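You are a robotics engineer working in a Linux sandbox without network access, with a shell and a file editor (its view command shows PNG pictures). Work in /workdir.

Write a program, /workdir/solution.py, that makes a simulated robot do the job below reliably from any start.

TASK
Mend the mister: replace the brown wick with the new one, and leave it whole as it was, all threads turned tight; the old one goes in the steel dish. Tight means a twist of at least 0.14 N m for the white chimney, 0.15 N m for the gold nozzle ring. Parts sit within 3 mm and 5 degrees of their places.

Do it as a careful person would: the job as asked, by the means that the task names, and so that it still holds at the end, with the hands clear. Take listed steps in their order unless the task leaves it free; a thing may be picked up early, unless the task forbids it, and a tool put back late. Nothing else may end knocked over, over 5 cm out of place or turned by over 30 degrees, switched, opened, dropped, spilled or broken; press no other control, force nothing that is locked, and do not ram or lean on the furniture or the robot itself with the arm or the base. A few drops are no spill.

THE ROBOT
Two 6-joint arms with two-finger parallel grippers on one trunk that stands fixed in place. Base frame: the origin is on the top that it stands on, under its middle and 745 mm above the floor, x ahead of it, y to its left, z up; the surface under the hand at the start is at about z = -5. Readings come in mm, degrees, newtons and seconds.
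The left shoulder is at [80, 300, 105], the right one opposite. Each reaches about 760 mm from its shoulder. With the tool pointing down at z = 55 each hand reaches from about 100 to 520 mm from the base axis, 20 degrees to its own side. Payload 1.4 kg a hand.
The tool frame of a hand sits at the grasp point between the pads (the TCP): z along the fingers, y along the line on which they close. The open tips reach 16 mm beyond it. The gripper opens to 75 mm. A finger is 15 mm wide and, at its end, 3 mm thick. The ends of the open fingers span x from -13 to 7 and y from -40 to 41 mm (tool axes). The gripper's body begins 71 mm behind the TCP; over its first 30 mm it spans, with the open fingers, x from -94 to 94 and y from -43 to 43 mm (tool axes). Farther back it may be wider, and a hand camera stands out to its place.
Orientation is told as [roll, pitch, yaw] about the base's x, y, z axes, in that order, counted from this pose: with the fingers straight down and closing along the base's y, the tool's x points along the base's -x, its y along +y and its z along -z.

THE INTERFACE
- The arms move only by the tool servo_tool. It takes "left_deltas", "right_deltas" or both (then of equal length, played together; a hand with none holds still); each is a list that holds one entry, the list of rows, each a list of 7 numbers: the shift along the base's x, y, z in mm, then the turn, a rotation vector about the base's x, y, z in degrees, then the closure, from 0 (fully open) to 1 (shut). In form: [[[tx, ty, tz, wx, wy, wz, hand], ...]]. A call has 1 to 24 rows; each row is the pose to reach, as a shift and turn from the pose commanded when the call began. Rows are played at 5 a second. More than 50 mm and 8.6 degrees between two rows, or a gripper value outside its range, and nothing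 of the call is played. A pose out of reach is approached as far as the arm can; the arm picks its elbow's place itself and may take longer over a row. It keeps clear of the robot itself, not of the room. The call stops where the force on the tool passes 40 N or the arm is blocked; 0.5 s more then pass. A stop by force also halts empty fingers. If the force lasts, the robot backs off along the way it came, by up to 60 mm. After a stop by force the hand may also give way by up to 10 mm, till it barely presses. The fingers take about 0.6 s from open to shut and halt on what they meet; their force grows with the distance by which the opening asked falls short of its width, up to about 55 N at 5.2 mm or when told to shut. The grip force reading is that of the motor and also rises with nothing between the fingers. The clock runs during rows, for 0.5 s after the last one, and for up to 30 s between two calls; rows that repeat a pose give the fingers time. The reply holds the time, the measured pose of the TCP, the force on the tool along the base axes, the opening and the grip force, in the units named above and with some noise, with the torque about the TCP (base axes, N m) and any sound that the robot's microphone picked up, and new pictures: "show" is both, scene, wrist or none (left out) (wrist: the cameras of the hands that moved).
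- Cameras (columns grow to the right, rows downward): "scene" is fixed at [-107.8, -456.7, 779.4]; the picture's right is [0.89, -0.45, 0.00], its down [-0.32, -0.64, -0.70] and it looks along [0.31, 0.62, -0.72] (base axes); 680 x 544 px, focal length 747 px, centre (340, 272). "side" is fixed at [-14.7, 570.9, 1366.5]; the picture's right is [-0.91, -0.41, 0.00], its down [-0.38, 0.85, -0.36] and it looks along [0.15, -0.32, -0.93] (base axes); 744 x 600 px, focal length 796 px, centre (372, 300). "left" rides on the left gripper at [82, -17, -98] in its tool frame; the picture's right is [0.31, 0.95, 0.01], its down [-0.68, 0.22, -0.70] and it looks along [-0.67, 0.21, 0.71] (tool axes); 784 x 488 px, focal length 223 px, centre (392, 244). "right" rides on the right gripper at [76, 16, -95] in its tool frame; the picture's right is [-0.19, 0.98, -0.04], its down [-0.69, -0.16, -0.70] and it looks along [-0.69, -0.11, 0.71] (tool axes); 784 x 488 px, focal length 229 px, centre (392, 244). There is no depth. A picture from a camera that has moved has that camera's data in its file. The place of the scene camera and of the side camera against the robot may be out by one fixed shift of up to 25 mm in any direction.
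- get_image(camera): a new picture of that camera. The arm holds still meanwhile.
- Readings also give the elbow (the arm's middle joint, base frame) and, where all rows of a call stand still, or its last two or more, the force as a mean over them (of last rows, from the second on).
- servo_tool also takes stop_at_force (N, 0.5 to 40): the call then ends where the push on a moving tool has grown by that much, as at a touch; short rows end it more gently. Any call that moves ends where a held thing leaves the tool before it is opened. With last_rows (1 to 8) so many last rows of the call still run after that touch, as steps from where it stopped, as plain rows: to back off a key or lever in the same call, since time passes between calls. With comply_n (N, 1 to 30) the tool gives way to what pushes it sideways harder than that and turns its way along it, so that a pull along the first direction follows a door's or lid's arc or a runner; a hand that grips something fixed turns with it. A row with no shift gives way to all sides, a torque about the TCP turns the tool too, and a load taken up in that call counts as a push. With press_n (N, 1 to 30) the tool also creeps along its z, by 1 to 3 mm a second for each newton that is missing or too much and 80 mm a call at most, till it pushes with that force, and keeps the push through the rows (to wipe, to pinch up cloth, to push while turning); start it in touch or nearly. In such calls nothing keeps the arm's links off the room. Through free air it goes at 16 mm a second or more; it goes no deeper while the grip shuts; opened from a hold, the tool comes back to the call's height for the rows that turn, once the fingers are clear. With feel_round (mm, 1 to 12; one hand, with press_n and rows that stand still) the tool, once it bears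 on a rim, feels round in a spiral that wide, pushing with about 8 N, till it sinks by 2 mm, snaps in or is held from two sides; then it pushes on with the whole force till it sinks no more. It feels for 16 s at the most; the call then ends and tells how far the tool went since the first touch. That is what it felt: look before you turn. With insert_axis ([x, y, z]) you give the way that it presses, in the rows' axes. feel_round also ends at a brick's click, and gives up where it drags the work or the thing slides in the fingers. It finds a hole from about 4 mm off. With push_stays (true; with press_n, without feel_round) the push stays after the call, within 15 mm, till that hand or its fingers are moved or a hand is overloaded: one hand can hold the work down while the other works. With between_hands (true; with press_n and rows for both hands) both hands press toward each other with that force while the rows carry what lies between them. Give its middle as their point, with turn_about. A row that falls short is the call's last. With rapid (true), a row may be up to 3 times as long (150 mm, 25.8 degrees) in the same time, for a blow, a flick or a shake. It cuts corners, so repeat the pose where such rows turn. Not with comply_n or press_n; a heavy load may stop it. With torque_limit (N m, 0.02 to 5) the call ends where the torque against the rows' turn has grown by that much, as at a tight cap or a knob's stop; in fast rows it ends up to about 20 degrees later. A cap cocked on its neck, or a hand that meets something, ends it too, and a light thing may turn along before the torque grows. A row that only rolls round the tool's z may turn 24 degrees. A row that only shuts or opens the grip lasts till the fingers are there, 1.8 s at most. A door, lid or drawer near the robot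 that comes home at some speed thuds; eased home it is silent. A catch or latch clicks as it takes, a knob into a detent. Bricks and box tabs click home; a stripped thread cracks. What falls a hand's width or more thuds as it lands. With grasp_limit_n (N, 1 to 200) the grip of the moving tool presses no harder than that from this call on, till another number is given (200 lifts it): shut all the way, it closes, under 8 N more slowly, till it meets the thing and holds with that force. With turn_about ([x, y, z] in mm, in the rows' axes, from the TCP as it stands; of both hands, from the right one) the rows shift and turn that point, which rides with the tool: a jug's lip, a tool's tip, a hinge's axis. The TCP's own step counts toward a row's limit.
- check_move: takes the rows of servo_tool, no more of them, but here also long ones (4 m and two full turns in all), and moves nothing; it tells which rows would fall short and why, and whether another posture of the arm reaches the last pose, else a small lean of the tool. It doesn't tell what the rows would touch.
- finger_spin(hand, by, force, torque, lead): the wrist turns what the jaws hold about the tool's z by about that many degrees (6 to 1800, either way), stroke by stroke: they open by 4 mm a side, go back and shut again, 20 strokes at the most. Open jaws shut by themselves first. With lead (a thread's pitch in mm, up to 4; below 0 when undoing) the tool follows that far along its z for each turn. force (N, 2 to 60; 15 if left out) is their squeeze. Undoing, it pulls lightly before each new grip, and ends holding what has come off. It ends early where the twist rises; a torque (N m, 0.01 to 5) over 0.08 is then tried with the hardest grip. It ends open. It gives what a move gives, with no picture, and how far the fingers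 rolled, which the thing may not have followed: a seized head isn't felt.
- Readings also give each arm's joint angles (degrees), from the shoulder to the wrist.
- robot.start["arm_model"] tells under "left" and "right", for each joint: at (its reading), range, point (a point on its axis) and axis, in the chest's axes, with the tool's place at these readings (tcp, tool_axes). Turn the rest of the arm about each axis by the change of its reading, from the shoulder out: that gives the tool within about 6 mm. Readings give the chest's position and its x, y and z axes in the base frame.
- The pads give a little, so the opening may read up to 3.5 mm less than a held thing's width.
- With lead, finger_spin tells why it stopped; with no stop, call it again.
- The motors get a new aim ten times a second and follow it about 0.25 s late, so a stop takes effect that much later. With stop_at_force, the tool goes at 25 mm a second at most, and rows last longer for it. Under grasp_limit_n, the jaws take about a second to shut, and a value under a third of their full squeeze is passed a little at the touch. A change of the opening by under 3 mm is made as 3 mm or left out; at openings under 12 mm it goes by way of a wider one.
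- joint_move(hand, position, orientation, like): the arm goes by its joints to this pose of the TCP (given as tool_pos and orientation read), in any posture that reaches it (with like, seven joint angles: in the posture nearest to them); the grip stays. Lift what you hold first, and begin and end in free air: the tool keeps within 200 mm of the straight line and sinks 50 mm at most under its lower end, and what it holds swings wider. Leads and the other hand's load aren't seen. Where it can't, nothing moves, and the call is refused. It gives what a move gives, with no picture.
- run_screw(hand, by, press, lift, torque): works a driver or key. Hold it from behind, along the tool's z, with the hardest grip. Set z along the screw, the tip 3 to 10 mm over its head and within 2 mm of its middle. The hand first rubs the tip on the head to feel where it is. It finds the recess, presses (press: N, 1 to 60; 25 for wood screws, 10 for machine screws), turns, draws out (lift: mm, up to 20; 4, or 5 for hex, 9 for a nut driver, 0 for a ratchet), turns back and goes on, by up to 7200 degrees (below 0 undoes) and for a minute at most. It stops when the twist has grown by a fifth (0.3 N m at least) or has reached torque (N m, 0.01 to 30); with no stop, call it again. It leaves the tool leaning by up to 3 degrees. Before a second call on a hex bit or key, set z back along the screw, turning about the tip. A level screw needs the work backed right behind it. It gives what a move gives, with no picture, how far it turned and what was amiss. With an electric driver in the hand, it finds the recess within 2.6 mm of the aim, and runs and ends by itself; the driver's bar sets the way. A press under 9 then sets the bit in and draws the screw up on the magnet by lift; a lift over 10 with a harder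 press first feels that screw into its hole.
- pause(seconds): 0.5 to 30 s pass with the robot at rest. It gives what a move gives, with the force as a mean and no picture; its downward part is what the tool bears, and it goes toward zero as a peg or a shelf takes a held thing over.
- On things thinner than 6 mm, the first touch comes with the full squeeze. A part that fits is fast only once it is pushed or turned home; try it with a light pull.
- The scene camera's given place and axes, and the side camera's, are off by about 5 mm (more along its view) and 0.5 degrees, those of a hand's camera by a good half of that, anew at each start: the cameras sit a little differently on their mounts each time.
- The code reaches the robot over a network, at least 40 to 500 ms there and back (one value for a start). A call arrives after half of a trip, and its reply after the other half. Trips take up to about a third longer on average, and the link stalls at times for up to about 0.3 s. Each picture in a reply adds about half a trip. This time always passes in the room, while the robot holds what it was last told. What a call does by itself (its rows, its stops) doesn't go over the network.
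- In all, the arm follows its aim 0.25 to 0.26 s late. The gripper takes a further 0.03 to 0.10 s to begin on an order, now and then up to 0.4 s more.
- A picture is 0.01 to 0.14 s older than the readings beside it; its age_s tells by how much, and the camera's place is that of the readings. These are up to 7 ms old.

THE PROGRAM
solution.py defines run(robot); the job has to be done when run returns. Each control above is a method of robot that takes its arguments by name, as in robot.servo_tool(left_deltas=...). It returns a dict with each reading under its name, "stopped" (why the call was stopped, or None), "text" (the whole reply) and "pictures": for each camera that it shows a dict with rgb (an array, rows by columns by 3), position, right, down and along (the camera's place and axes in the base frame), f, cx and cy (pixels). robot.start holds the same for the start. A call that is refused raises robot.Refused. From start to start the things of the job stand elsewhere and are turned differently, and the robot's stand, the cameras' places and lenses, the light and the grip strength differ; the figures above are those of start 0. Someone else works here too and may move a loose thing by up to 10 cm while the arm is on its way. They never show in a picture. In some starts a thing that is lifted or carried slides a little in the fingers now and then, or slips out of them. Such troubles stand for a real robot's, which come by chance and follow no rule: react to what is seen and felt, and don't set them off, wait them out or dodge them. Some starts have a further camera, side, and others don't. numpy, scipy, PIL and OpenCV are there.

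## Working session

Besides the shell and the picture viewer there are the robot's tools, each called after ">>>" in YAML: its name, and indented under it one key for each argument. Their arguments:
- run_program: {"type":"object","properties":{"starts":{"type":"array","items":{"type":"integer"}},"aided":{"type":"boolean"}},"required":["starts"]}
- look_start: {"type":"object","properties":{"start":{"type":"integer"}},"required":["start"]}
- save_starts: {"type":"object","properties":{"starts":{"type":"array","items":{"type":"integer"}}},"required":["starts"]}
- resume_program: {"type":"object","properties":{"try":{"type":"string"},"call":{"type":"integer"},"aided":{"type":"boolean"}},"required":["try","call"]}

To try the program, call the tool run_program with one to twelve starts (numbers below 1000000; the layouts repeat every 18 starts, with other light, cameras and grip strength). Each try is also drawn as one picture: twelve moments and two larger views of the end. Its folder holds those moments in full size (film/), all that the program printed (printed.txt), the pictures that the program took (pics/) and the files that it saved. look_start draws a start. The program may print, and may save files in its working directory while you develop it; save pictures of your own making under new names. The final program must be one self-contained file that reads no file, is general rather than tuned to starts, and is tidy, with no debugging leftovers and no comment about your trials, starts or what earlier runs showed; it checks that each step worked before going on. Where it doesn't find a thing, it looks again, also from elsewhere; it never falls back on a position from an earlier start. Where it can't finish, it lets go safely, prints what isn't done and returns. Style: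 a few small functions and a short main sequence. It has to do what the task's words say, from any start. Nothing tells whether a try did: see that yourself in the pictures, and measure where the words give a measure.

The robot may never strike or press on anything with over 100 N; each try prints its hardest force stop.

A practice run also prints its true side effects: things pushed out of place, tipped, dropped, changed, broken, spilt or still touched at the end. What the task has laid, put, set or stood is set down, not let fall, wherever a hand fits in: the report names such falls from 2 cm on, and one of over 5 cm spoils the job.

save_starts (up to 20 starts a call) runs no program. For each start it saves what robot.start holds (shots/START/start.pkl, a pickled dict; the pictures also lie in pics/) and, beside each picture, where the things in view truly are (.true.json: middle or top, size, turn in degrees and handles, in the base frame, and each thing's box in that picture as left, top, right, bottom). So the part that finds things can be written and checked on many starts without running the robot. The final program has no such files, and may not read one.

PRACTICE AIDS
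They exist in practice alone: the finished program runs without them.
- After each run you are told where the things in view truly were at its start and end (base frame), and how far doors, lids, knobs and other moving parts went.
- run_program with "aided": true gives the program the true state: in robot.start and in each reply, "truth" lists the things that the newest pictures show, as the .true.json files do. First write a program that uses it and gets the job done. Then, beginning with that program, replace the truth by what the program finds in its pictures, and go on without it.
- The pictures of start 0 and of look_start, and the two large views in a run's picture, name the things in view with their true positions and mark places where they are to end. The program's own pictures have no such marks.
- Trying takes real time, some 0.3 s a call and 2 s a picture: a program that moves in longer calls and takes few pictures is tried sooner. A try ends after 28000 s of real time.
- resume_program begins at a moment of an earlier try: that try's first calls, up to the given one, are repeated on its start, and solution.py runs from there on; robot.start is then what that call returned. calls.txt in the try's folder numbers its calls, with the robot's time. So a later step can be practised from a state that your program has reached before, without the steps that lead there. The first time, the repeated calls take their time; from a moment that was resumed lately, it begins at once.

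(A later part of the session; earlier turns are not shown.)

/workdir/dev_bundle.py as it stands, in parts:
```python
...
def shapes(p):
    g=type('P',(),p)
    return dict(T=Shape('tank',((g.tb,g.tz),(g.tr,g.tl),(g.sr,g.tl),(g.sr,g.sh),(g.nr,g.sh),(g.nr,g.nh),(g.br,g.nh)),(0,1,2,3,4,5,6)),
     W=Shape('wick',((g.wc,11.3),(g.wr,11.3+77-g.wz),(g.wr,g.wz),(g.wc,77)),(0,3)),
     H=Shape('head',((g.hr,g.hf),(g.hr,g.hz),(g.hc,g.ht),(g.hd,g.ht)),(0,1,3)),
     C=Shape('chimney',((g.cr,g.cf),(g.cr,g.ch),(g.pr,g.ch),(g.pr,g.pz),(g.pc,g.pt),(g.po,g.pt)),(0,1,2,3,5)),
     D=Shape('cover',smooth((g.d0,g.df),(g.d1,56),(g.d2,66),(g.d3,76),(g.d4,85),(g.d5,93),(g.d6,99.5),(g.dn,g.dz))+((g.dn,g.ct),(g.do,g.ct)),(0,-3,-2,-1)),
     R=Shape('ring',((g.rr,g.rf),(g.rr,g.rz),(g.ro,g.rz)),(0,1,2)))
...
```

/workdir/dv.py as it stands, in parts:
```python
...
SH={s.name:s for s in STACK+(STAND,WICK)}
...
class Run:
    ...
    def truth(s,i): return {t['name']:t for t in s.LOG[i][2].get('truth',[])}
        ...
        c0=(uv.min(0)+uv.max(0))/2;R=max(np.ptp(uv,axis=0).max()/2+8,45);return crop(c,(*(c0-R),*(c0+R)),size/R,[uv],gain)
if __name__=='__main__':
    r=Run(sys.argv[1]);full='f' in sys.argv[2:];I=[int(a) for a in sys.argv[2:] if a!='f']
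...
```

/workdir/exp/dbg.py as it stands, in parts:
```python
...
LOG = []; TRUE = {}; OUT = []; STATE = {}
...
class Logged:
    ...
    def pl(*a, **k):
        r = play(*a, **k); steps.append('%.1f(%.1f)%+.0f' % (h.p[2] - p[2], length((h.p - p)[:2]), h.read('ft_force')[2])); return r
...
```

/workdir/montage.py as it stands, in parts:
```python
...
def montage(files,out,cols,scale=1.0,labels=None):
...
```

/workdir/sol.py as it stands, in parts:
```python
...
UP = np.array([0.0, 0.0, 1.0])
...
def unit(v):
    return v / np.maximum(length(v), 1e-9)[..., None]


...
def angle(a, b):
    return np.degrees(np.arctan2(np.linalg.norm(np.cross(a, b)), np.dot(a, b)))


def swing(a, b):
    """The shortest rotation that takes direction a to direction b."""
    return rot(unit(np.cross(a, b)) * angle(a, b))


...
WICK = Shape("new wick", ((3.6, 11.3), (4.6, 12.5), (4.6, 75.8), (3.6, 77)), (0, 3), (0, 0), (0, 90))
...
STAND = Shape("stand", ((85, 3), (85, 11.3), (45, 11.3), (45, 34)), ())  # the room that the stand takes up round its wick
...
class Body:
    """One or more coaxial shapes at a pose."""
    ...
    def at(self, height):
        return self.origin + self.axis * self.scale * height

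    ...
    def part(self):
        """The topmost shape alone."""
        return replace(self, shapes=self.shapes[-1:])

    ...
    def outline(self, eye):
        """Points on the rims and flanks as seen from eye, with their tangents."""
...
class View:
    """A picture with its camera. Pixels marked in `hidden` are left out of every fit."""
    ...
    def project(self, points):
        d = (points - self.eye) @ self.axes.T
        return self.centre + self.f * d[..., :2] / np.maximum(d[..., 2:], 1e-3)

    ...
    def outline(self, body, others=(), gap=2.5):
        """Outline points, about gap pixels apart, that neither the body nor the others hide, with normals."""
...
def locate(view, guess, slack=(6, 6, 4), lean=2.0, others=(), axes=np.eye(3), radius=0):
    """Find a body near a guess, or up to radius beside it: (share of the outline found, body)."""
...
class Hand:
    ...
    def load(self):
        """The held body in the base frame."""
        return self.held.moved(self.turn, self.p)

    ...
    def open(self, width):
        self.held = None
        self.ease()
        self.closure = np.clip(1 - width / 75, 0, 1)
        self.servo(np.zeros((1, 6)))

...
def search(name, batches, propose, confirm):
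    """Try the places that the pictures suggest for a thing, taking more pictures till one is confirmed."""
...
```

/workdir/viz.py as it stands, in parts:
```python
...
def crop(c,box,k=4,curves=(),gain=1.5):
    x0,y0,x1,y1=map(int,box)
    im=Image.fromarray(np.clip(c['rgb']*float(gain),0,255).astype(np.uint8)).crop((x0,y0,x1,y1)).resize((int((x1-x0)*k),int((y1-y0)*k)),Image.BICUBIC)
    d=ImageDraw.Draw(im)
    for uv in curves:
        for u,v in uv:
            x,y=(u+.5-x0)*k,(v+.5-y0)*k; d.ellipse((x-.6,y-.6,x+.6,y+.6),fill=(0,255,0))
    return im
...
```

View /workdir/m1.png

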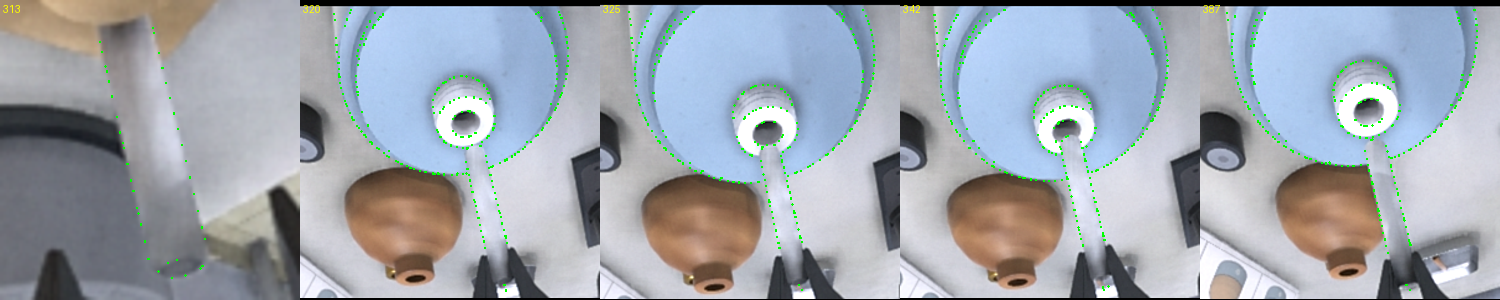

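```bash
cd /workdir && ls runs/*/log.pkl | wc -l; ls runs/*/log.pkl | tr '\n' ' '; cat > t20.py <<'E'
import glob,re,numpy as np
np.set_printoptions(precision=1,suppress=True,linewidth=200)
num=lambda s:np.array([float(x) for x in s.split()])
R={}
for f in sorted(glob.glob('runs/*/dbg.txt')):
    if f<'runs/016':continue
    L=[l for l in open(f) if '!' not in l];cur=None
    for i,l in enumerate(L):
        if '=======' in l: cur=l.split(None,3)[3].split(' ==')[0] if 'put_back' in l else None;first=True
        if cur and ' lower ' in l and 'fit_held' in L[i-2] and 'fit_thing mister' in L[i-1]:
            try:
                a=re.search(r'world \[(.*?)\] T\[(.*?)\] t(\d+)',L[i-2]);b=re.search(r'at \[(.*?)\] T\[(.*?)\]',L[i-1])
                e=num(a[1])-num(a[2])-num(b[1])+num(b[2]);left=float(l.split()[-1].split('(')[0])
                R.setdefault(cur,[]).append((f[5:16],first,e,a[3],left));first=False
            except Exception as x: pass
for k,v in R.items():
    print(k,len(v),'mean z %.1f sd %.1f'%(np.mean([x[2][2] for x in v if x[1]]),np.std([x[2][2] for x in v if x[1]])),'xy',np.array([np.hypot(*x[2][:2]) for x in v if x[1]]),'tilt',''.join(x[3] for x in v if x[1]))
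    print('   fails',[(x[0],round(float(np.hypot(*x[2][:2])),1),x[4]) for x in v if x[4]>4])
E
python3 t20.py
```

```text
45
runs/002_start0/log.pkl runs/003_start0/log.pkl runs/011_start1/log.pkl runs/011_start14/log.pkl runs/011_start8/log.pkl runs/012_start0/log.pkl runs/012_start6/log.pkl runs/013_start0/log.pkl runs/014_start0/log.pkl runs/015_start0/log.pkl runs/015_start4/log.pkl runs/016_start0/log.pkl runs/016_start11/log.pkl runs/016_start17/log.pkl runs/016_start3/log.pkl runs/016_start4/log.pkl runs/016_start8/log.pkl runs/018_start12/log.pkl runs/018_start14/log.pkl runs/018_start2/log.pkl runs/018_start5/log.pkl runs/018_start6/log.pkl runs/018_start8/log.pkl runs/019_start19/log.pkl runs/019_start20/log.pkl runs/019_start23/log.pkl runs/019_start25/log.pkl runs/019_start26/log.pkl runs/019_start27/log.pkl runs/019_start28/log.pkl runs/019_start29/log.pkl runs/020_start0/log.pkl runs/020_start12/log.pkl runs/020_start13/log.pkl runs/020_start2/log.pkl runs/020_start5/log.pkl runs/021_start30/log.pkl runs/021_start31/log.pkl runs/021_start33/log.pkl runs/021_start34/log.pkl runs/021_start36/log.pkl runs/021_start42/log.pkl runs/022_start40/log.pkl runs/022_start51/log.pkl runs/022_start60/log.pkl wick 4 mean z -0.1 sd 0.8 xy [1.2 1.7 2.4 1.3] tilt 1010
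   fails []
mist head 15 mean z 0.7 sd 0.7 xy [0.7 1.5 0.7 0.7 0.8 0.6 1.6 0.4 0.9 1.8 0.9 1.9 1.9 1.3 1.3] tilt 100110011011211
   fails []
chimney 16 mean z 0.1 sd 0.5 xy [1.6 1.8 0.6 0.2 1.2 1.2 0.8 0.3 0.8 1.  1.  1.1 2.5 1.7 2. ] tilt 011111111110312
   fails [('021_start34', 1.7, 7.6)]
nozzle ring 15 mean z -1.4 sd 0.9 xy [2.  1.5 1.7 1.9 0.7 3.3 1.9 1.3 1.  0.6 2.2 2.5 1.7 2.9] tilt 13212125422131
   fails [('021_start34', 1.7, 9.6)]
new wick 24 mean z 1.5 sd 1.4 xy [0.9 2.  1.4 2.  1.4 3.  3.3 0.5 2.4 3.1 3.9 1.7 4.2 5.3] tilt 11012100130131
   fails [('021_start31', 2.4, 53.2), ('021_start34', 3.9, 56.8), ('022_start51', 4.2, 13.6), ('022_start51', 5.0, 21.7), ('022_start51', 4.5, 21.2), ('022_start51', 5.2, 20.9), ('022_start51', 3.8, 7.5), ('022_start60', 5.3, 54.8), ('022_start60', 4.2, 20.7), ('022_start60', 4.9, 19.3), ('022_start60', 4.3, 54.3), ('022_start60', 4.6, 53.4)]
```

```bash
cd /workdir && cat > t21.py <<'E'
# collect held-part pictures at put_on
from dv import *
import glob,re
D=[]
NM={'new wick':'new wick','wick':'new wick','mist head':'black mist head','chimney':'white chimney','nozzle ring':'gold nozzle ring'}
for f in sorted(glob.glob('runs/*/dbg.txt')):
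    d=f[:-8]
    if f<'runs/018' or not glob.glob(d+'/log.pkl'):continue
    L=[l for l in open(f) if '!' not in l];cur=None;want=[]
    for i,l in enumerate(L):
        if '=======' in l: cur=l.split(None,3)[3].split(' ==')[0] if 'put_back' in l else None
        if 'pull_off' in l: k=0
        if cur in NM and 'fit_held' in l and 'fit_thing mister' in L[i+1]: want.append((int(l.split()[0]),cur,k));k+=1
    if not want: continue
    r=Run('/workdir/'+d)
    for i,cur,k in want:
        F=[x for x in r.FITS if x[0]==i];T=r.truth(i)
        if NM[cur] not in T or 'mister tank' not in T: continue
        c=dict(list(r.LOG[i][2]['pictures'].values())[0]);pl=lambda b:([s.name for s in b.shapes],b.origin,b.axis,b.scale)
        D.append(dict(run=d[5:],i=i,part=cur,k=k,pic=c,eye=F[0][1],axes=F[0][2],hid=F[0][3],guess=pl(F[0][4]),turn=F[0][6]['axes'],mister=pl(F[-1][7][1]),mguess=pl(F[-1][4]),rel=np.array(T[NM[cur]]['centre'])-T['mister tank']['centre'],tilt=T[NM[cur]].get('tilt'),s=T['mister tank']['size'][0]/105,size=T[NM[cur]]['size']))
pickle.dump(D,open('held.pkl','wb'));print(len(D))
E
python3 t21.py; cat > t22.py <<'E'
from dv import *
np.set_printoptions(precision=1,suppress=True,linewidth=200)
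D=pickle.load(open('held.pkl','rb'))
def B(x): return Body(tuple(SH[n] for n in x[0]),*x[1:])
def V(d):
    c=dict(d['pic']);c['rgb']=cv2.imdecode(c['png'],1);v=View(c);v.eye,v.axes=d['eye'],d['axes'];v.hidden=cv2.imdecode(d['hid'],0);return v
def err(d,b,m):
    t=replace(m,shapes=m.shapes[:1]).middle;e=b.middle-t-swing(UP,m.axis)@d['rel'];return e@unit(b.middle-d['eye'])
def inpl(d,b): return np.degrees(np.arcsin(b.axis@d['turn'][:,0]))
if __name__=='__main__':
  for d in D:
    if d['part']!='new wick' or d['k']>1: continue
    v=V(d);g=B(d['guess']);m=locate(v,B(d['mister']),(3,3,5),3,[g])[1];o=[]
    for r in (4.6,4.7,4.8):
        W=replace(WICK,profile=((r-1,11.3),(r,12.5),(r,75.8),(r-1,77)))
        s,b=locate(v,replace(g,shapes=(W,)),(5,0.7,5),1.0,axes=d['turn']);o.append('%.2f %+.1f %+.1f'%(s,err(d,b,m),inpl(d,b)-inpl(d,m)))
    print(d['run'],d['k'],'s %.3f'%(g.scale/d['s']),np.array(d['size'])[[0,2]]/d['s'],'t',d['tilt'],'mlean %.1f'%angle(m.axis,UP),'guess %+.1f %+.1f (%.1f)'%(err(d,g,m),inpl(d,g)-inpl(d,m),angle(g.axis,m.axis)),' | '.join(o))
E
python3 t22.py
```

```text
121
019_start19 0 s 0.992 [ 9.5 65.1] t 1 mlean 0.5 guess +0.8 +0.2 (0.2) 0.80 -0.5 +0.3 | 0.82 -0.6 +0.2 | 0.81 -0.2 +0.2
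019_start19 1 s 0.992 [ 9.5 65.1] t 1 mlean 0.4 guess +0.5 +0.5 (0.6) 0.84 -0.7 +0.4 | 0.84 +0.5 +0.5 | 0.81 +1.1 +0.4
019_start20 0 s 0.997 [ 9.5 65.9] t 2 mlean 0.9 guess -2.4 +0.1 (1.0) 0.82 -5.2 -0.0 | 0.83 -2.2 +0.3 | 0.85 -1.9 +0.2
019_start20 1 s 0.997 [ 9.5 65.9] t 1 mlean 0.8 guess -2.6 +0.2 (0.9) 0.80 -2.8 +0.1 | 0.77 -2.5 +0.1 | 0.75 -1.9 +0.0
019_start23 0 s 0.993 [ 9.6 65.5] t 1 mlean 1.0 guess +3.7 +1.0 (1.2) 0.80 +1.6 +1.0 | 0.85 +2.3 +1.0 | 0.86 +2.2 +1.0
019_start23 1 s 0.993 [ 9.6 65.5] t 0 mlean 0.8 guess +3.5 +0.8 (0.8) 0.74 +2.6 +0.8 | 0.82 +3.8 +0.8 | 0.81 +4.4 +0.8
019_start25 0 s 0.999 [ 9.5 66.2] t 1 mlean 0.9 guess -3.3 +0.8 (1.0) 0.94 -2.6 +0.8 | 0.94 -1.8 +0.6 | 0.90 -0.7 +0.6
019_start25 1 s 0.999 [ 9.5 66.2] t 1 mlean 0.9 guess -3.2 +0.8 (1.1) 0.98 -3.4 +0.8 | 0.98 -2.5 +0.5 | 0.98 -2.0 +0.3
019_start27 0 s 0.995 [ 9.6 65.6] t 2 mlean 0.8 guess +2.7 +0.3 (0.9) 0.94 -2.2 +0.3 | 0.81 -6.3 +0.1 | 0.80 -4.7 +0.2
019_start27 1 s 0.995 [ 9.6 65.6] t 2 mlean 0.9 guess -2.5 +0.9 (1.2) 0.95 -3.8 +1.1 | 0.95 -3.2 +0.9 | 0.95 -2.8 +0.8
019_start28 0 s 0.999 [ 9.8 65.8] t 2 mlean 0.8 guess -2.2 -0.6 (0.7) 0.93 -2.4 -0.5 | 0.95 -0.5 -0.5 | 0.98 +2.0 -0.3
019_start28 1 s 0.999 [ 9.8 65.8] t 1 mlean 0.6 guess -3.2 +0.6 (0.9) 0.89 -4.5 +0.4 | 0.90 -2.0 +0.5 | 0.88 -1.5 +0.4
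019_start29 0 s 0.996 [ 9.5 65.3] t 1 mlean 0.2 guess -4.2 +0.1 (0.3) 0.95 -4.0 +0.0 | 0.95 +0.1 +0.4 | 0.96 +0.8 +0.2
019_start29 1 s 0.996 [ 9.5 65.3] t 0 mlean 0.3 guess -4.4 +0.6 (0.7) 0.94 -4.1 +0.6 | 0.96 -0.9 +0.8 | 0.93 -0.1 +0.7
020_start2 0 s 0.986 [ 9.5 65.9] t 1 mlean 0.8 guess -1.7 +1.0 (1.1) 0.94 -1.7 +1.1 | 0.93 -0.1 +1.1 | 0.92 +0.8 +1.0
020_start2 1 s 0.986 [ 9.5 65.9] t 0 mlean 0.8 guess -1.4 +0.7 (0.7) 0.92 -2.8 +0.5 | 0.92 -0.0 +0.7 | 0.91 +0.9 +0.6
021_start31 0 s 0.992 [ 9.5 65.9] t 1 mlean 0.8 guess -3.6 +0.5 (0.6) 0.95 -3.7 +0.3 | 0.97 +1.1 +0.7 | 0.96 +1.8 +0.5
021_start31 1 s 0.992 [ 9.5 65.9] t 1 mlean 0.9 guess -3.2 -0.3 (0.9) 0.95 -4.4 -0.6 | 0.99 -2.4 -0.5 | 0.99 +0.8 -0.3
021_start33 0 s 0.995 [ 9.6 65.5] t 2 mlean 1.7 guess -0.6 -0.3 (1.1) 0.87 -1.3 -0.3 | 0.85 -1.1 -0.3 | 0.79 -0.0 -0.3
021_start33 1 s 0.995 [ 9.6 65.5] t 3 mlean 1.7 guess -0.8 -0.1 (1.8) 0.86 -2.7 -0.3 | 0.84 -0.6 -0.1 | 0.82 +0.7 +0.0
021_start34 0 s 0.998 [ 9.  65.5] t 0 mlean 0.1 guess -4.9 +0.3 (0.4) 0.67 -6.7 +0.1 | 0.68 -5.0 +0.3 | 0.70 -6.4 +0.1
021_start34 1 s 0.998 [ 9.  65.5] t 0 mlean 0.3 guess -4.8 +0.2 (0.6) 0.72 -4.7 +0.1 | 0.72 -4.3 +0.1 | 0.73 -5.0 +0.2
021_start36 0 s 1.000 [ 9. 66.] t 1 mlean 1.1 guess -2.3 -0.0 (1.1) 0.86 +0.4 -0.0 | 0.84 +0.7 -0.1 | 0.80 +1.0 -0.1
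021_start36 1 s 1.000 [ 9. 66.] t 1 mlean 1.2 guess -2.1 -0.4 (1.1) 0.89 +0.1 -0.4 | 0.89 +0.6 -0.5 | 0.84 +0.9 -0.5
021_start42 0 s 0.991 [ 9.3 66. ] t 1 mlean 0.4 guess -5.0 -0.1 (0.6) 0.95 -6.6 +0.1 | 0.95 -4.7 +0.1 | 0.95 -3.4 -0.0
022_start51 0 s 0.998 [ 9.6 65.5] t 2 mlean 1.4 guess -7.6 +0.3 (1.1) 0.86 -3.6 +0.4 | 0.88 -3.1 +0.4 | 0.85 -2.8 +0.3
022_start51 1 s 0.998 [ 9.6 65.5] t 3 mlean 1.5 guess -5.0 +0.1 (1.8) 0.91 -4.9 +0.1 | 0.90 -4.0 +0.1 | 0.88 -2.6 +0.1
022_start60 0 s 0.995 [ 9.3 66. ] t 1 mlean 0.2 guess -5.5 -0.3 (0.3) 0.69 -7.2 -0.5 | 0.70 -6.1 -0.5 | 0.70 -4.8 -0.6
022_start60 1 s 0.995 [ 9.3 66. ] t 1 mlean 0.4 guess -6.3 -0.2 (0.4) 0.80 -7.0 -0.2 | 0.80 -6.3 -0.3 | 0.77 -5.8 -0.4
```

```bash
cd /workdir && cat > t23.py <<'E'
from t22 import *
import os
if not os.path.exists('grasp.pkl'):
  G=[]
  for d in D:
    if d['part']!='new wick' or d['k']>0: continue
    r=Run(d['run']);F=[f for f in r.FITS if f[0]<d['i'] and f[4].shapes[-1].name=='new wick'];f=F[-1]
    if 'stand' not in [s.name for s in f[4].shapes]: continue
    h=[x for x in r.FITS if x[0]==f[0]][0][3];pl=lambda b:([s.name for s in b.shapes],b.origin,b.axis,b.scale)
    G.append((d,dict(pic=dict(list(r.LOG[f[0]][2]['pictures'].values())[0]),eye=f[1],axes=f[2],hid=h,guess=pl(f[4]),fit=pl(f[7][1]))))
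  pickle.dump(G,open('grasp.pkl','wb'))
G=pickle.load(open('grasp.pkl','rb'));E=[];ims=[]
for d,g in G:
    v=V(d);h=B(d['guess']);m=locate(v,B(d['mister']),(3,3,5),3,[h])[1];e0=err(d,h,m)
    w=V(g);fit=B(g['fit']);ray=unit(fit.part.middle-w.eye);o=[e0]
    for r,lean,z0 in ((4.6,1,11.3),(4.75,1,11.3),(4.75,.3,11.3),(4.75,3,11.3),(4.75,1,10.3)):
        W=replace(WICK,profile=((r-1,z0),(r,z0+1.2),(r,75.8),(r-1,77)))
        s,b=locate(w,replace(B(g['guess']),shapes=(STAND,W)),(5,5,5),lean);o.append(e0+(b.at(44)-fit.at(44))@ray)
    E.append(o);print(d['run'],np.array(o),'elev %.0f'%(angle(ray,UP)-90))
    c=dict(g['pic']);c['rgb']=cv2.imdecode(c['png'],1);uv=w.project(w.outline(fit,[],4)[0]);c0=(uv.min(0)+uv.max(0))/2;ims.append(crop(c,(c0[0]-35,c0[1]-65,c0[0]+35,c0[1]+65),3,[uv],1.4))
print(np.mean(E,0),np.std(E,0));montage(ims,'m1.png',7,1,[d['run'][-2:] for d,g in G])
E
python3 t23.py
```

```text
019_start19 [ 0.8 -2.   0.6  1.7  0.3  0.6] elev 42
019_start20 [-2.4 -2.1  1.4  1.3  1.2  1.4] elev 33
019_start23 [3.7 3.2 6.3 6.2 6.2 6.2] elev 31
019_start25 [-3.3 -3.5 -0.4 -0.3 -0.6 -0.5] elev 34
019_start27 [ 2.7 -5.2 -2.2 -1.6 -2.  -2.2] elev 31
019_start28 [-2.2 -2.1  2.2  1.1  1.2  2.2] elev 32
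019_start29 [-4.2 -4.  -0.5 -0.5 -0.5 -0.5] elev 32
020_start2 [-1.7 -1.7  1.6  1.1  1.7  1.6] elev 33
021_start31 [-3.6 -3.6 -0.7 -0.9 -0.5 -0.8] elev 36
021_start33 [-0.6 -0.6  1.8  0.   2.3  1.8] elev 36
021_start34 [-4.9 -4.9 -3.7 -3.6 -4.  -3.7] elev 36
021_start36 [-2.3 -2.3  0.6 -0.7  1.7  0.5] elev 33
021_start42 [-5.  -5.  -2.6 -2.  -2.8 -2.6] elev 36
022_start51 [-7.6 -7.6 -5.6 -6.5 -5.3 -5.5] elev 33
022_start60 [-5.5 -5.5 -2.4 -2.4 -2.5 -2.4] elev 35
[-2.4 -3.1 -0.2 -0.5 -0.2 -0.3] [3.  2.5 2.8 2.7 2.8 2.8]
```

View /workdir/m1.png

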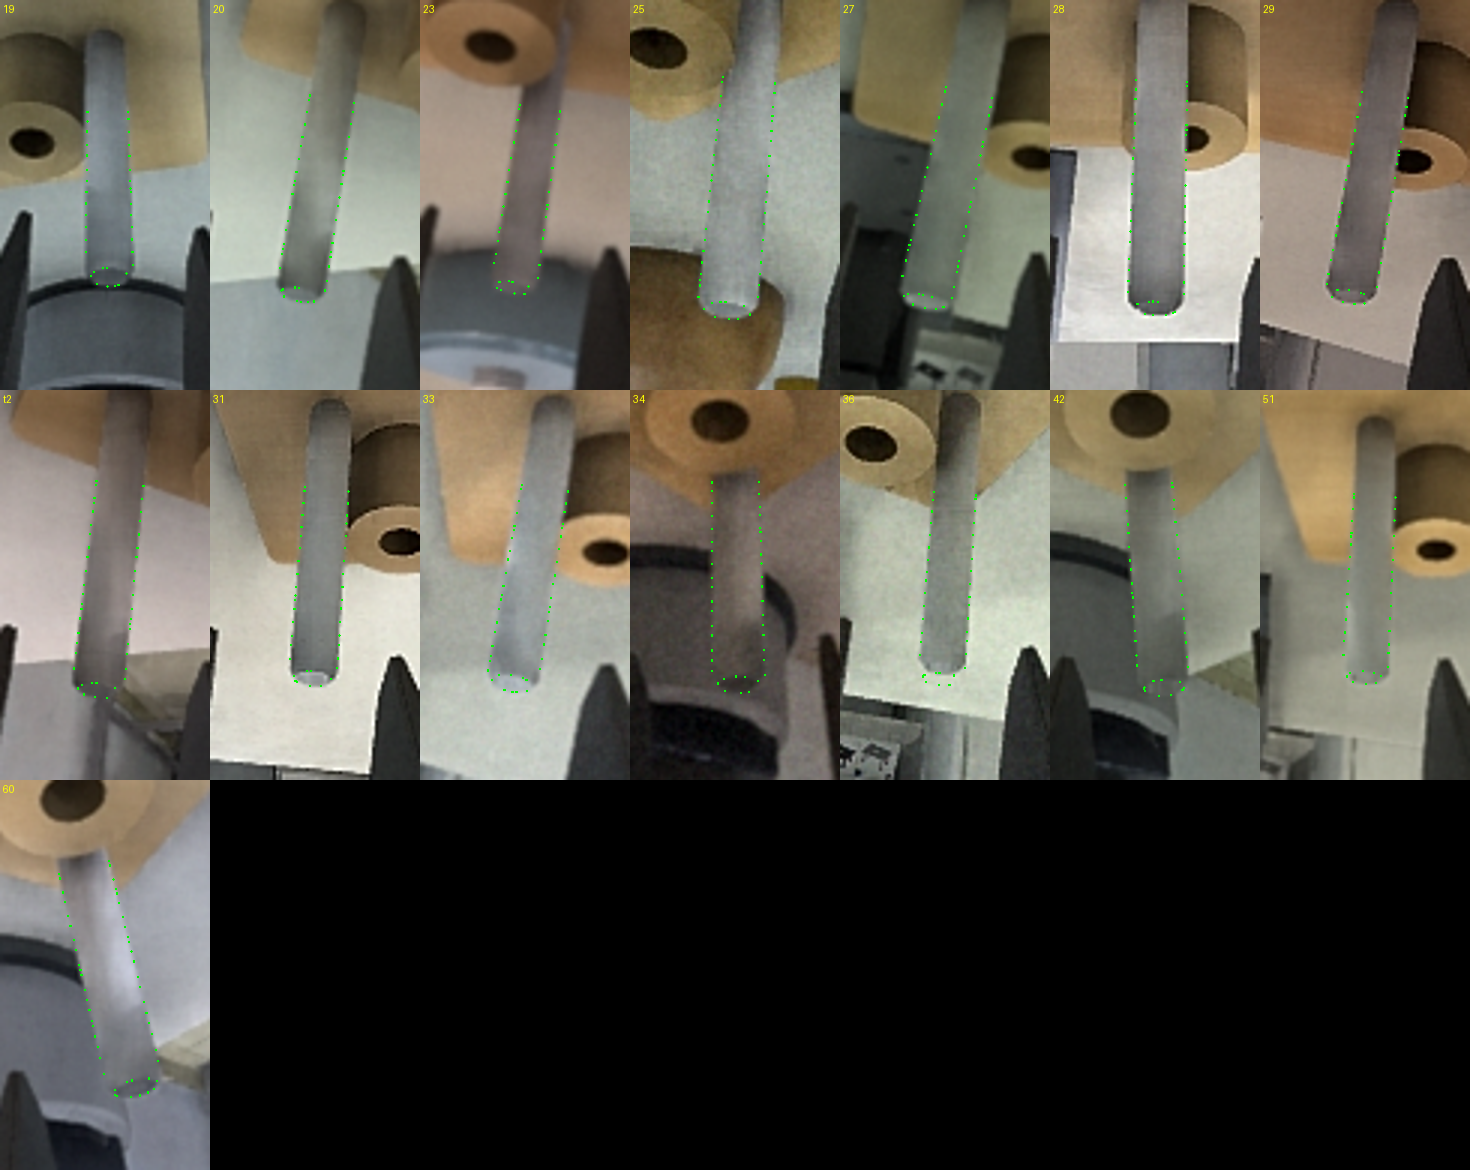

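```bash
cd /workdir && ls exp *.py; grep -l "thaw" exp/* *.py; cat exp/drop.py
```

```text
build.py
dev_balls.py
dev_bundle.py
dev_cal.py
dev_edges.py
dev_err.py
dev_find.py
dev_find2.py
dev_fingers.py
dev_lag.py
dev_lag2.py
dev_leaf.py
dev_list.py
dev_mask.py
dev_plan.py
dev_prof.py
dev_scale.py
dev_zoom.py
ds.py
dv.py
ed.py
fr.py
jumps.py
kin.py
lay.py
mkdata.py
montage.py
pr.py
replay.py
slack.py
sol.py
solution.py
t1.py
t10.py
t11.py
t12.py
t2.py
t20.py
t21.py
t22.py
t23.py
t3.py
t4.py
t5.py
t6.py
t7.py
t8.py
t9.py
viz.py

exp:
base.py
dbg.py
drop.py
e1.py
e10.py
e2.py
e3.py
e4.py
e5.py
e6.py
e7.py
e8.py
e9.py
log.py
exp/dbg.py
solution.py
# forced slips within the first seconds of a lift
import random as _random
_play = Hand.play
DROPS = {'left': None, 'n': 0}
_pull = pull_off
def pull_off(h, name):
    if 'rng' not in DROPS: DROPS['rng'] = _random.Random(int(abs(h.camera).sum() * 1000) + SEED)
    R = DROPS['rng']; s = h.room.things[name].shapes[-1]; DROPS.setdefault(s.name, 0)
    DROPS['left'] = R.randrange(3, ROWS) if R.random() < CHANCE.get(s, REST) and DROPS[s.name] < (3 if s is COVER else 1) else None
    return _pull(h, name)
def play(h, path, **k):
    if h.held and DROPS['left'] is not None and not k:
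        n = DROPS['left']; DROPS['left'] -= len(path)
        if DROPS['left'] < 0:
            DROPS['left'] = None; servo = h.robot.servo_tool; name = h.held.shapes[0].name; DROPS[name] += 1
            if n > 20: _play(h, path[:n - 10]); path = path[n - 10:]; n = 10
            def slack(**k):
                for row in k[h.side + '_deltas'][0][n:]: row[6] = float(1 - (h.width + 5) / 75)
                return servo(**k)
            h.robot.servo_tool = slack
            try: _play(h, path[:n + 1])
            finally: del h.robot.servo_tool
            say('FORCED', name, n, len(path)); raise Slipped()
    return _play(h, path, **k)
Hand.play = play
SEED = 0; CHANCE = {COVER: 0.65}; REST = 0.1; ROWS = 28
```

```bash
cd /workdir && grep -n "meet_dish\|meet_stand\|fit_offsets 6" runs/022_start40/dbg.txt | cut -c1-200; grep -h "meet_dish" runs/01[689]*/dbg.txt runs/02*/dbg.txt | awk '{print $4, $0}' | cut -c1-170 | sed 's/  */ /g' | grep -v "^$" | awk '{k=$1; match($0,/: [0-9.]+/); print k, substr($0,RSTART+2,RLENGTH-2)}' | sort | uniq -c | awk '{printf "%s:%s×%s ",$2,$3,$1}'
```

```text
8:  16    74    fit_offsets 6 0.76 off [-0.7  0.2 -0.4  2.2 -0.2  0.8] at [134.8 -48.5  36.2] s 1.082 misfit 1.7 T[140. -49.  30.] t0 y-86.0 s 1.086
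10:  18    88 meet_stand [ 184.5 -232.5   13.5]
13:  24   165    meet_dish False at [-391.5  -19.5   24.5]: 0.28 [ -85.5 -748.5   24.5] 90 [138 117] T[184. 400.   8.] t0 y-99.0
14:  26   172    meet_dish False at [178.5 397.5  24.5]: 0.36 [178.5 385.5  24.5] 90 [138 102] T[184. 400.   8.] t0 y-99.0
15:  30   186    meet_dish False at [ 178.5 -616.5   24.5]: 0.27 [ 373.5 -526.5   24.5] 0 [138 102] T[184. 400.   8.] t0 y-99.0
16:  32   192    meet_dish False at [ 358.5 -532.5   24.5]: 0.23 [ -97.5 -199.5   24.5] 90 [138 117] T[184. 400.   8.] t0 y-99.0
23:    search("dish", look_round(hand, views), lambda view: dish_spots(view, room), lambda place: meet_dish(hand, place))
False:0.16×1 False:0.18×1 False:0.22×2 False:0.23×1 False:0.27×1 False:0.28×2 False:0.31×2 False:0.32×1 False:0.33×1 False:0.35×1 False:0.36×2 False:0.37×2 False:0.39×2 False:0.40×2 True:0.40×1 True:0.41×3 True:0.42×1 True:0.43×1 True:0.44×1 True:0.45×2 True:0.46×2 True:0.47×1 True:0.48×2 True:0.49×2 True:0.50×1 True:0.51×1 True:0.52×1 True:0.53×3 True:0.54×3 True:0.55×5 True:0.56×1 True:0.57×2 True:0.58×1 True:0.59×1 True:0.60×1 True:0.61×2 True:0.62×1 True:0.63×1 True:0.64×5 True:0.65×3 True:0.66×4 True:0.67×2 True:0.68×7 True:0.70×5 True:0.72×3 True:0.74×2 True:0.76×1 True:0.77×2 lambda:×1 
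```

```bash
cd /workdir && grep "meet_dish False" runs/01[689]*/dbg.txt runs/02*/dbg.txt | sed 's/  */ /g; s/runs.//; s/.dbg.txt//' | cut -c1-150; tail -3 runs/022_start40/dbg.txt | cut -c1-100; python3 dv.py 022_start40 26 f; grep -n -i "dish" layouts.txt | cut -c1-200 | head -20
```

```text
016_start17: 26 120 meet_dish False at [-142.5 550.5 19.8]: 0.22 [-73.5 406.5 19.8] 9 [138 117] T[ 192. -467. 5.] t0 y76.0 old
016_start4: 269 527 meet_dish False at [187.5 403.5 20.1]: 0.37 [175.5 403.5 20.1] 90 [162 117] T[184. 400. 8.] t0 y-99.0
018_start14: 311 674 meet_dish False at [157.5 112.5 18.5]: 0.28 [166.5 121.5 18.5] 108 [138 102] T[157. 130. 3.] t0 y-78.0
018_start2: 311 644 meet_dish False at [745.5 79.5 19.7]: 0.40 [739.5 70.5 19.7] 162 [162 117] T[746. 62. 7.] t0 y162.0
019_start19: 267 497 meet_dish False at [568.5 295.5 17.6]: 0.35 [574.5 295.5 17.6] 27 [150 117] T[574. 295. 7.] t0 y-151.0
019_start28: 25 102 meet_dish False at [-397.5 7.5 20.6]: 0.18 [ 25.5 463.5 20.6] 108 [138 102] T[ 27. 507. 10.] t0 y-69.0 old
019_start28: 254 496 meet_dish False at [ 49.5 493.5 20.6]: 0.22 [ 46.5 502.5 20.6] 108 [138 102] T[ 27. 507. 10.] t0 y-69.0
019_start28: 256 499 meet_dish False at [ 49.5 493.5 20.6]: 0.39 [ 52.5 508.5 20.6] 108 [138 102] T[ 27. 507. 10.] t0 y-69.0
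019_start28: 258 501 meet_dish False at [ 49.5 493.5 20.6]: 0.40 [ 49.5 499.5 20.6] 108 [138 102] T[ 27. 507. 10.] t0 y-69.0
020_start2: 281 595 meet_dish False at [742.5 70.5 21.5]: 0.36 [736.5 70.5 21.5] 162 [162 117] T[746. 62. 7.] t0 y162.0
021_start33: 313 727 meet_dish False at [286.5 481.5 19.3]: 0.33 [292.5 484.5 19.3] 81 [150 102] T[280. 475. 1.] t0 y-100.0
021_start42: 262 491 meet_dish False at [247.5 412.5 19.4]: 0.37 [250.5 415.5 19.4] 72 [138 102] T[249. 414. 5.] t0 y-106.0
022_start40: 24 165 meet_dish False at [-391.5 -19.5 24.5]: 0.28 [ -85.5 -748.5 24.5] 90 [138 117] T[184. 400. 8.] t0 y-99.0
022_start40: 26 172 meet_dish False at [178.5 397.5 24.5]: 0.36 [178.5 385.5 24.5] 90 [138 102] T[184. 400. 8.] t0 y-99.0
022_start40: 30 186 meet_dish False at [ 178.5 -616.5 24.5]: 0.27 [ 373.5 -526.5 24.5] 0 [138 102] T[184. 400. 8.] t0 y-99.0
022_start40: 32 192 meet_dish False at [ 358.5 -532.5 24.5]: 0.23 [ -97.5 -199.5 24.5] 90 [138 117] T[184. 400. 8.] t0 y-99.0
022_start51: 269 688 meet_dish False at [289.5 478.5 17.2]: 0.39 [292.5 481.5 17.2] 72 [162 102] T[280. 475. 1.] t0 y-100.0
022_start60: 26 167 meet_dish False at [ 202.5 -562.5 17. ]: 0.16 [ 97.5 -556.5 17. ] 81 [162 102] T[249. 414. 5.] t0 y-106.0 old
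022_start60: 270 649 meet_dish False at [247.5 418.5 17. ]: 0.31 [250.5 421.5 17. ] 72 [162 102] T[249. 414. 5.] t0 y-106.0
022_start60: 272 652 meet_dish False at [247.5 418.5 17. ]: 0.32 [256.5 418.5 17. ] 63 [162 102] T[249. 414. 5.] t0 y-106.0
022_start60: 279 671 meet_dish False at [250.5 418.5 17. ]: 0.31 [247.5 412.5 17. ] 72 [162 102] T[249. 414. 5.] t0 y-106.0
<run_path>.Failed: the dish was not found

  57   293 END
7:     mist dish [289.0, 498.0, -1.0] [143.0, 88.0] -84.0 None
9:     steel dish [289.0, 498.0, 6.0] [160.0, 103.0, 21.0] -84.0 [-5.0, 16.0]
17:     mist dish [574.0, 295.0, 0.0] [129.0, 101.0] -151.0 None
19:     steel dish [574.0, 295.0, 7.0] [144.0, 119.0, 21.0] -151.0 [-4.0, 18.0]
26:     mist dish [746.0, 62.0, 0.0] [129.0, 92.0] 162.0 None
29:     steel dish [746.0, 62.0, 7.0] [145.0, 108.0, 22.0] 162.0 [-4.0, 19.0]
36:     mist dish [171.0, 442.0, 3.0] [144.0, 90.0] -81.0 None
38:     steel dish [171.0, 442.0, 10.0] [162.0, 106.0, 23.0] -81.0 [-2.0, 21.0]
46:     mist dish [184.0, 400.0, 2.0] [138.0, 95.0] -99.0 None
49:     steel dish [184.0, 400.0, 8.0] [154.0, 111.0, 21.0] -99.0 [-2.0, 19.0]
56:     mist dish [735.0, 180.0, 4.0] [136.0, 89.0] 171.0 None
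59:     steel dish [735.0, 180.0, 11.0] [152.0, 104.0, 22.0] 171.0 [0.0, 22.0]
66:     mist dish [249.0, 414.0, -2.0] [125.0, 90.0] -106.0 None
67:     steel dish [249.0, 414.0, 5.0] [140.0, 106.0, 22.0] -106.0 [-6.0, 16.0]
76:     mist dish [647.0, 317.0, 3.0] [137.0, 90.0] -179.0 None
78:     steel dish [647.0, 317.0, 10.0] [153.0, 106.0, 21.0] -179.0 [-1.0, 20.0]
86:     mist dish [211.0, 494.0, 0.0] [142.0, 100.0] -133.0 None
87:     steel dish [211.0, 494.0, 7.0] [159.0, 117.0, 21.0] -133.0 [-4.0, 17.0]
96:     mist dish [214.0, 432.0, -3.0] [134.0, 99.0] -144.0 None
98:     steel dish [214.0, 432.0, 4.0] [150.0, 116.0, 23.0] -144.0 [-8.0, 16.0]
```

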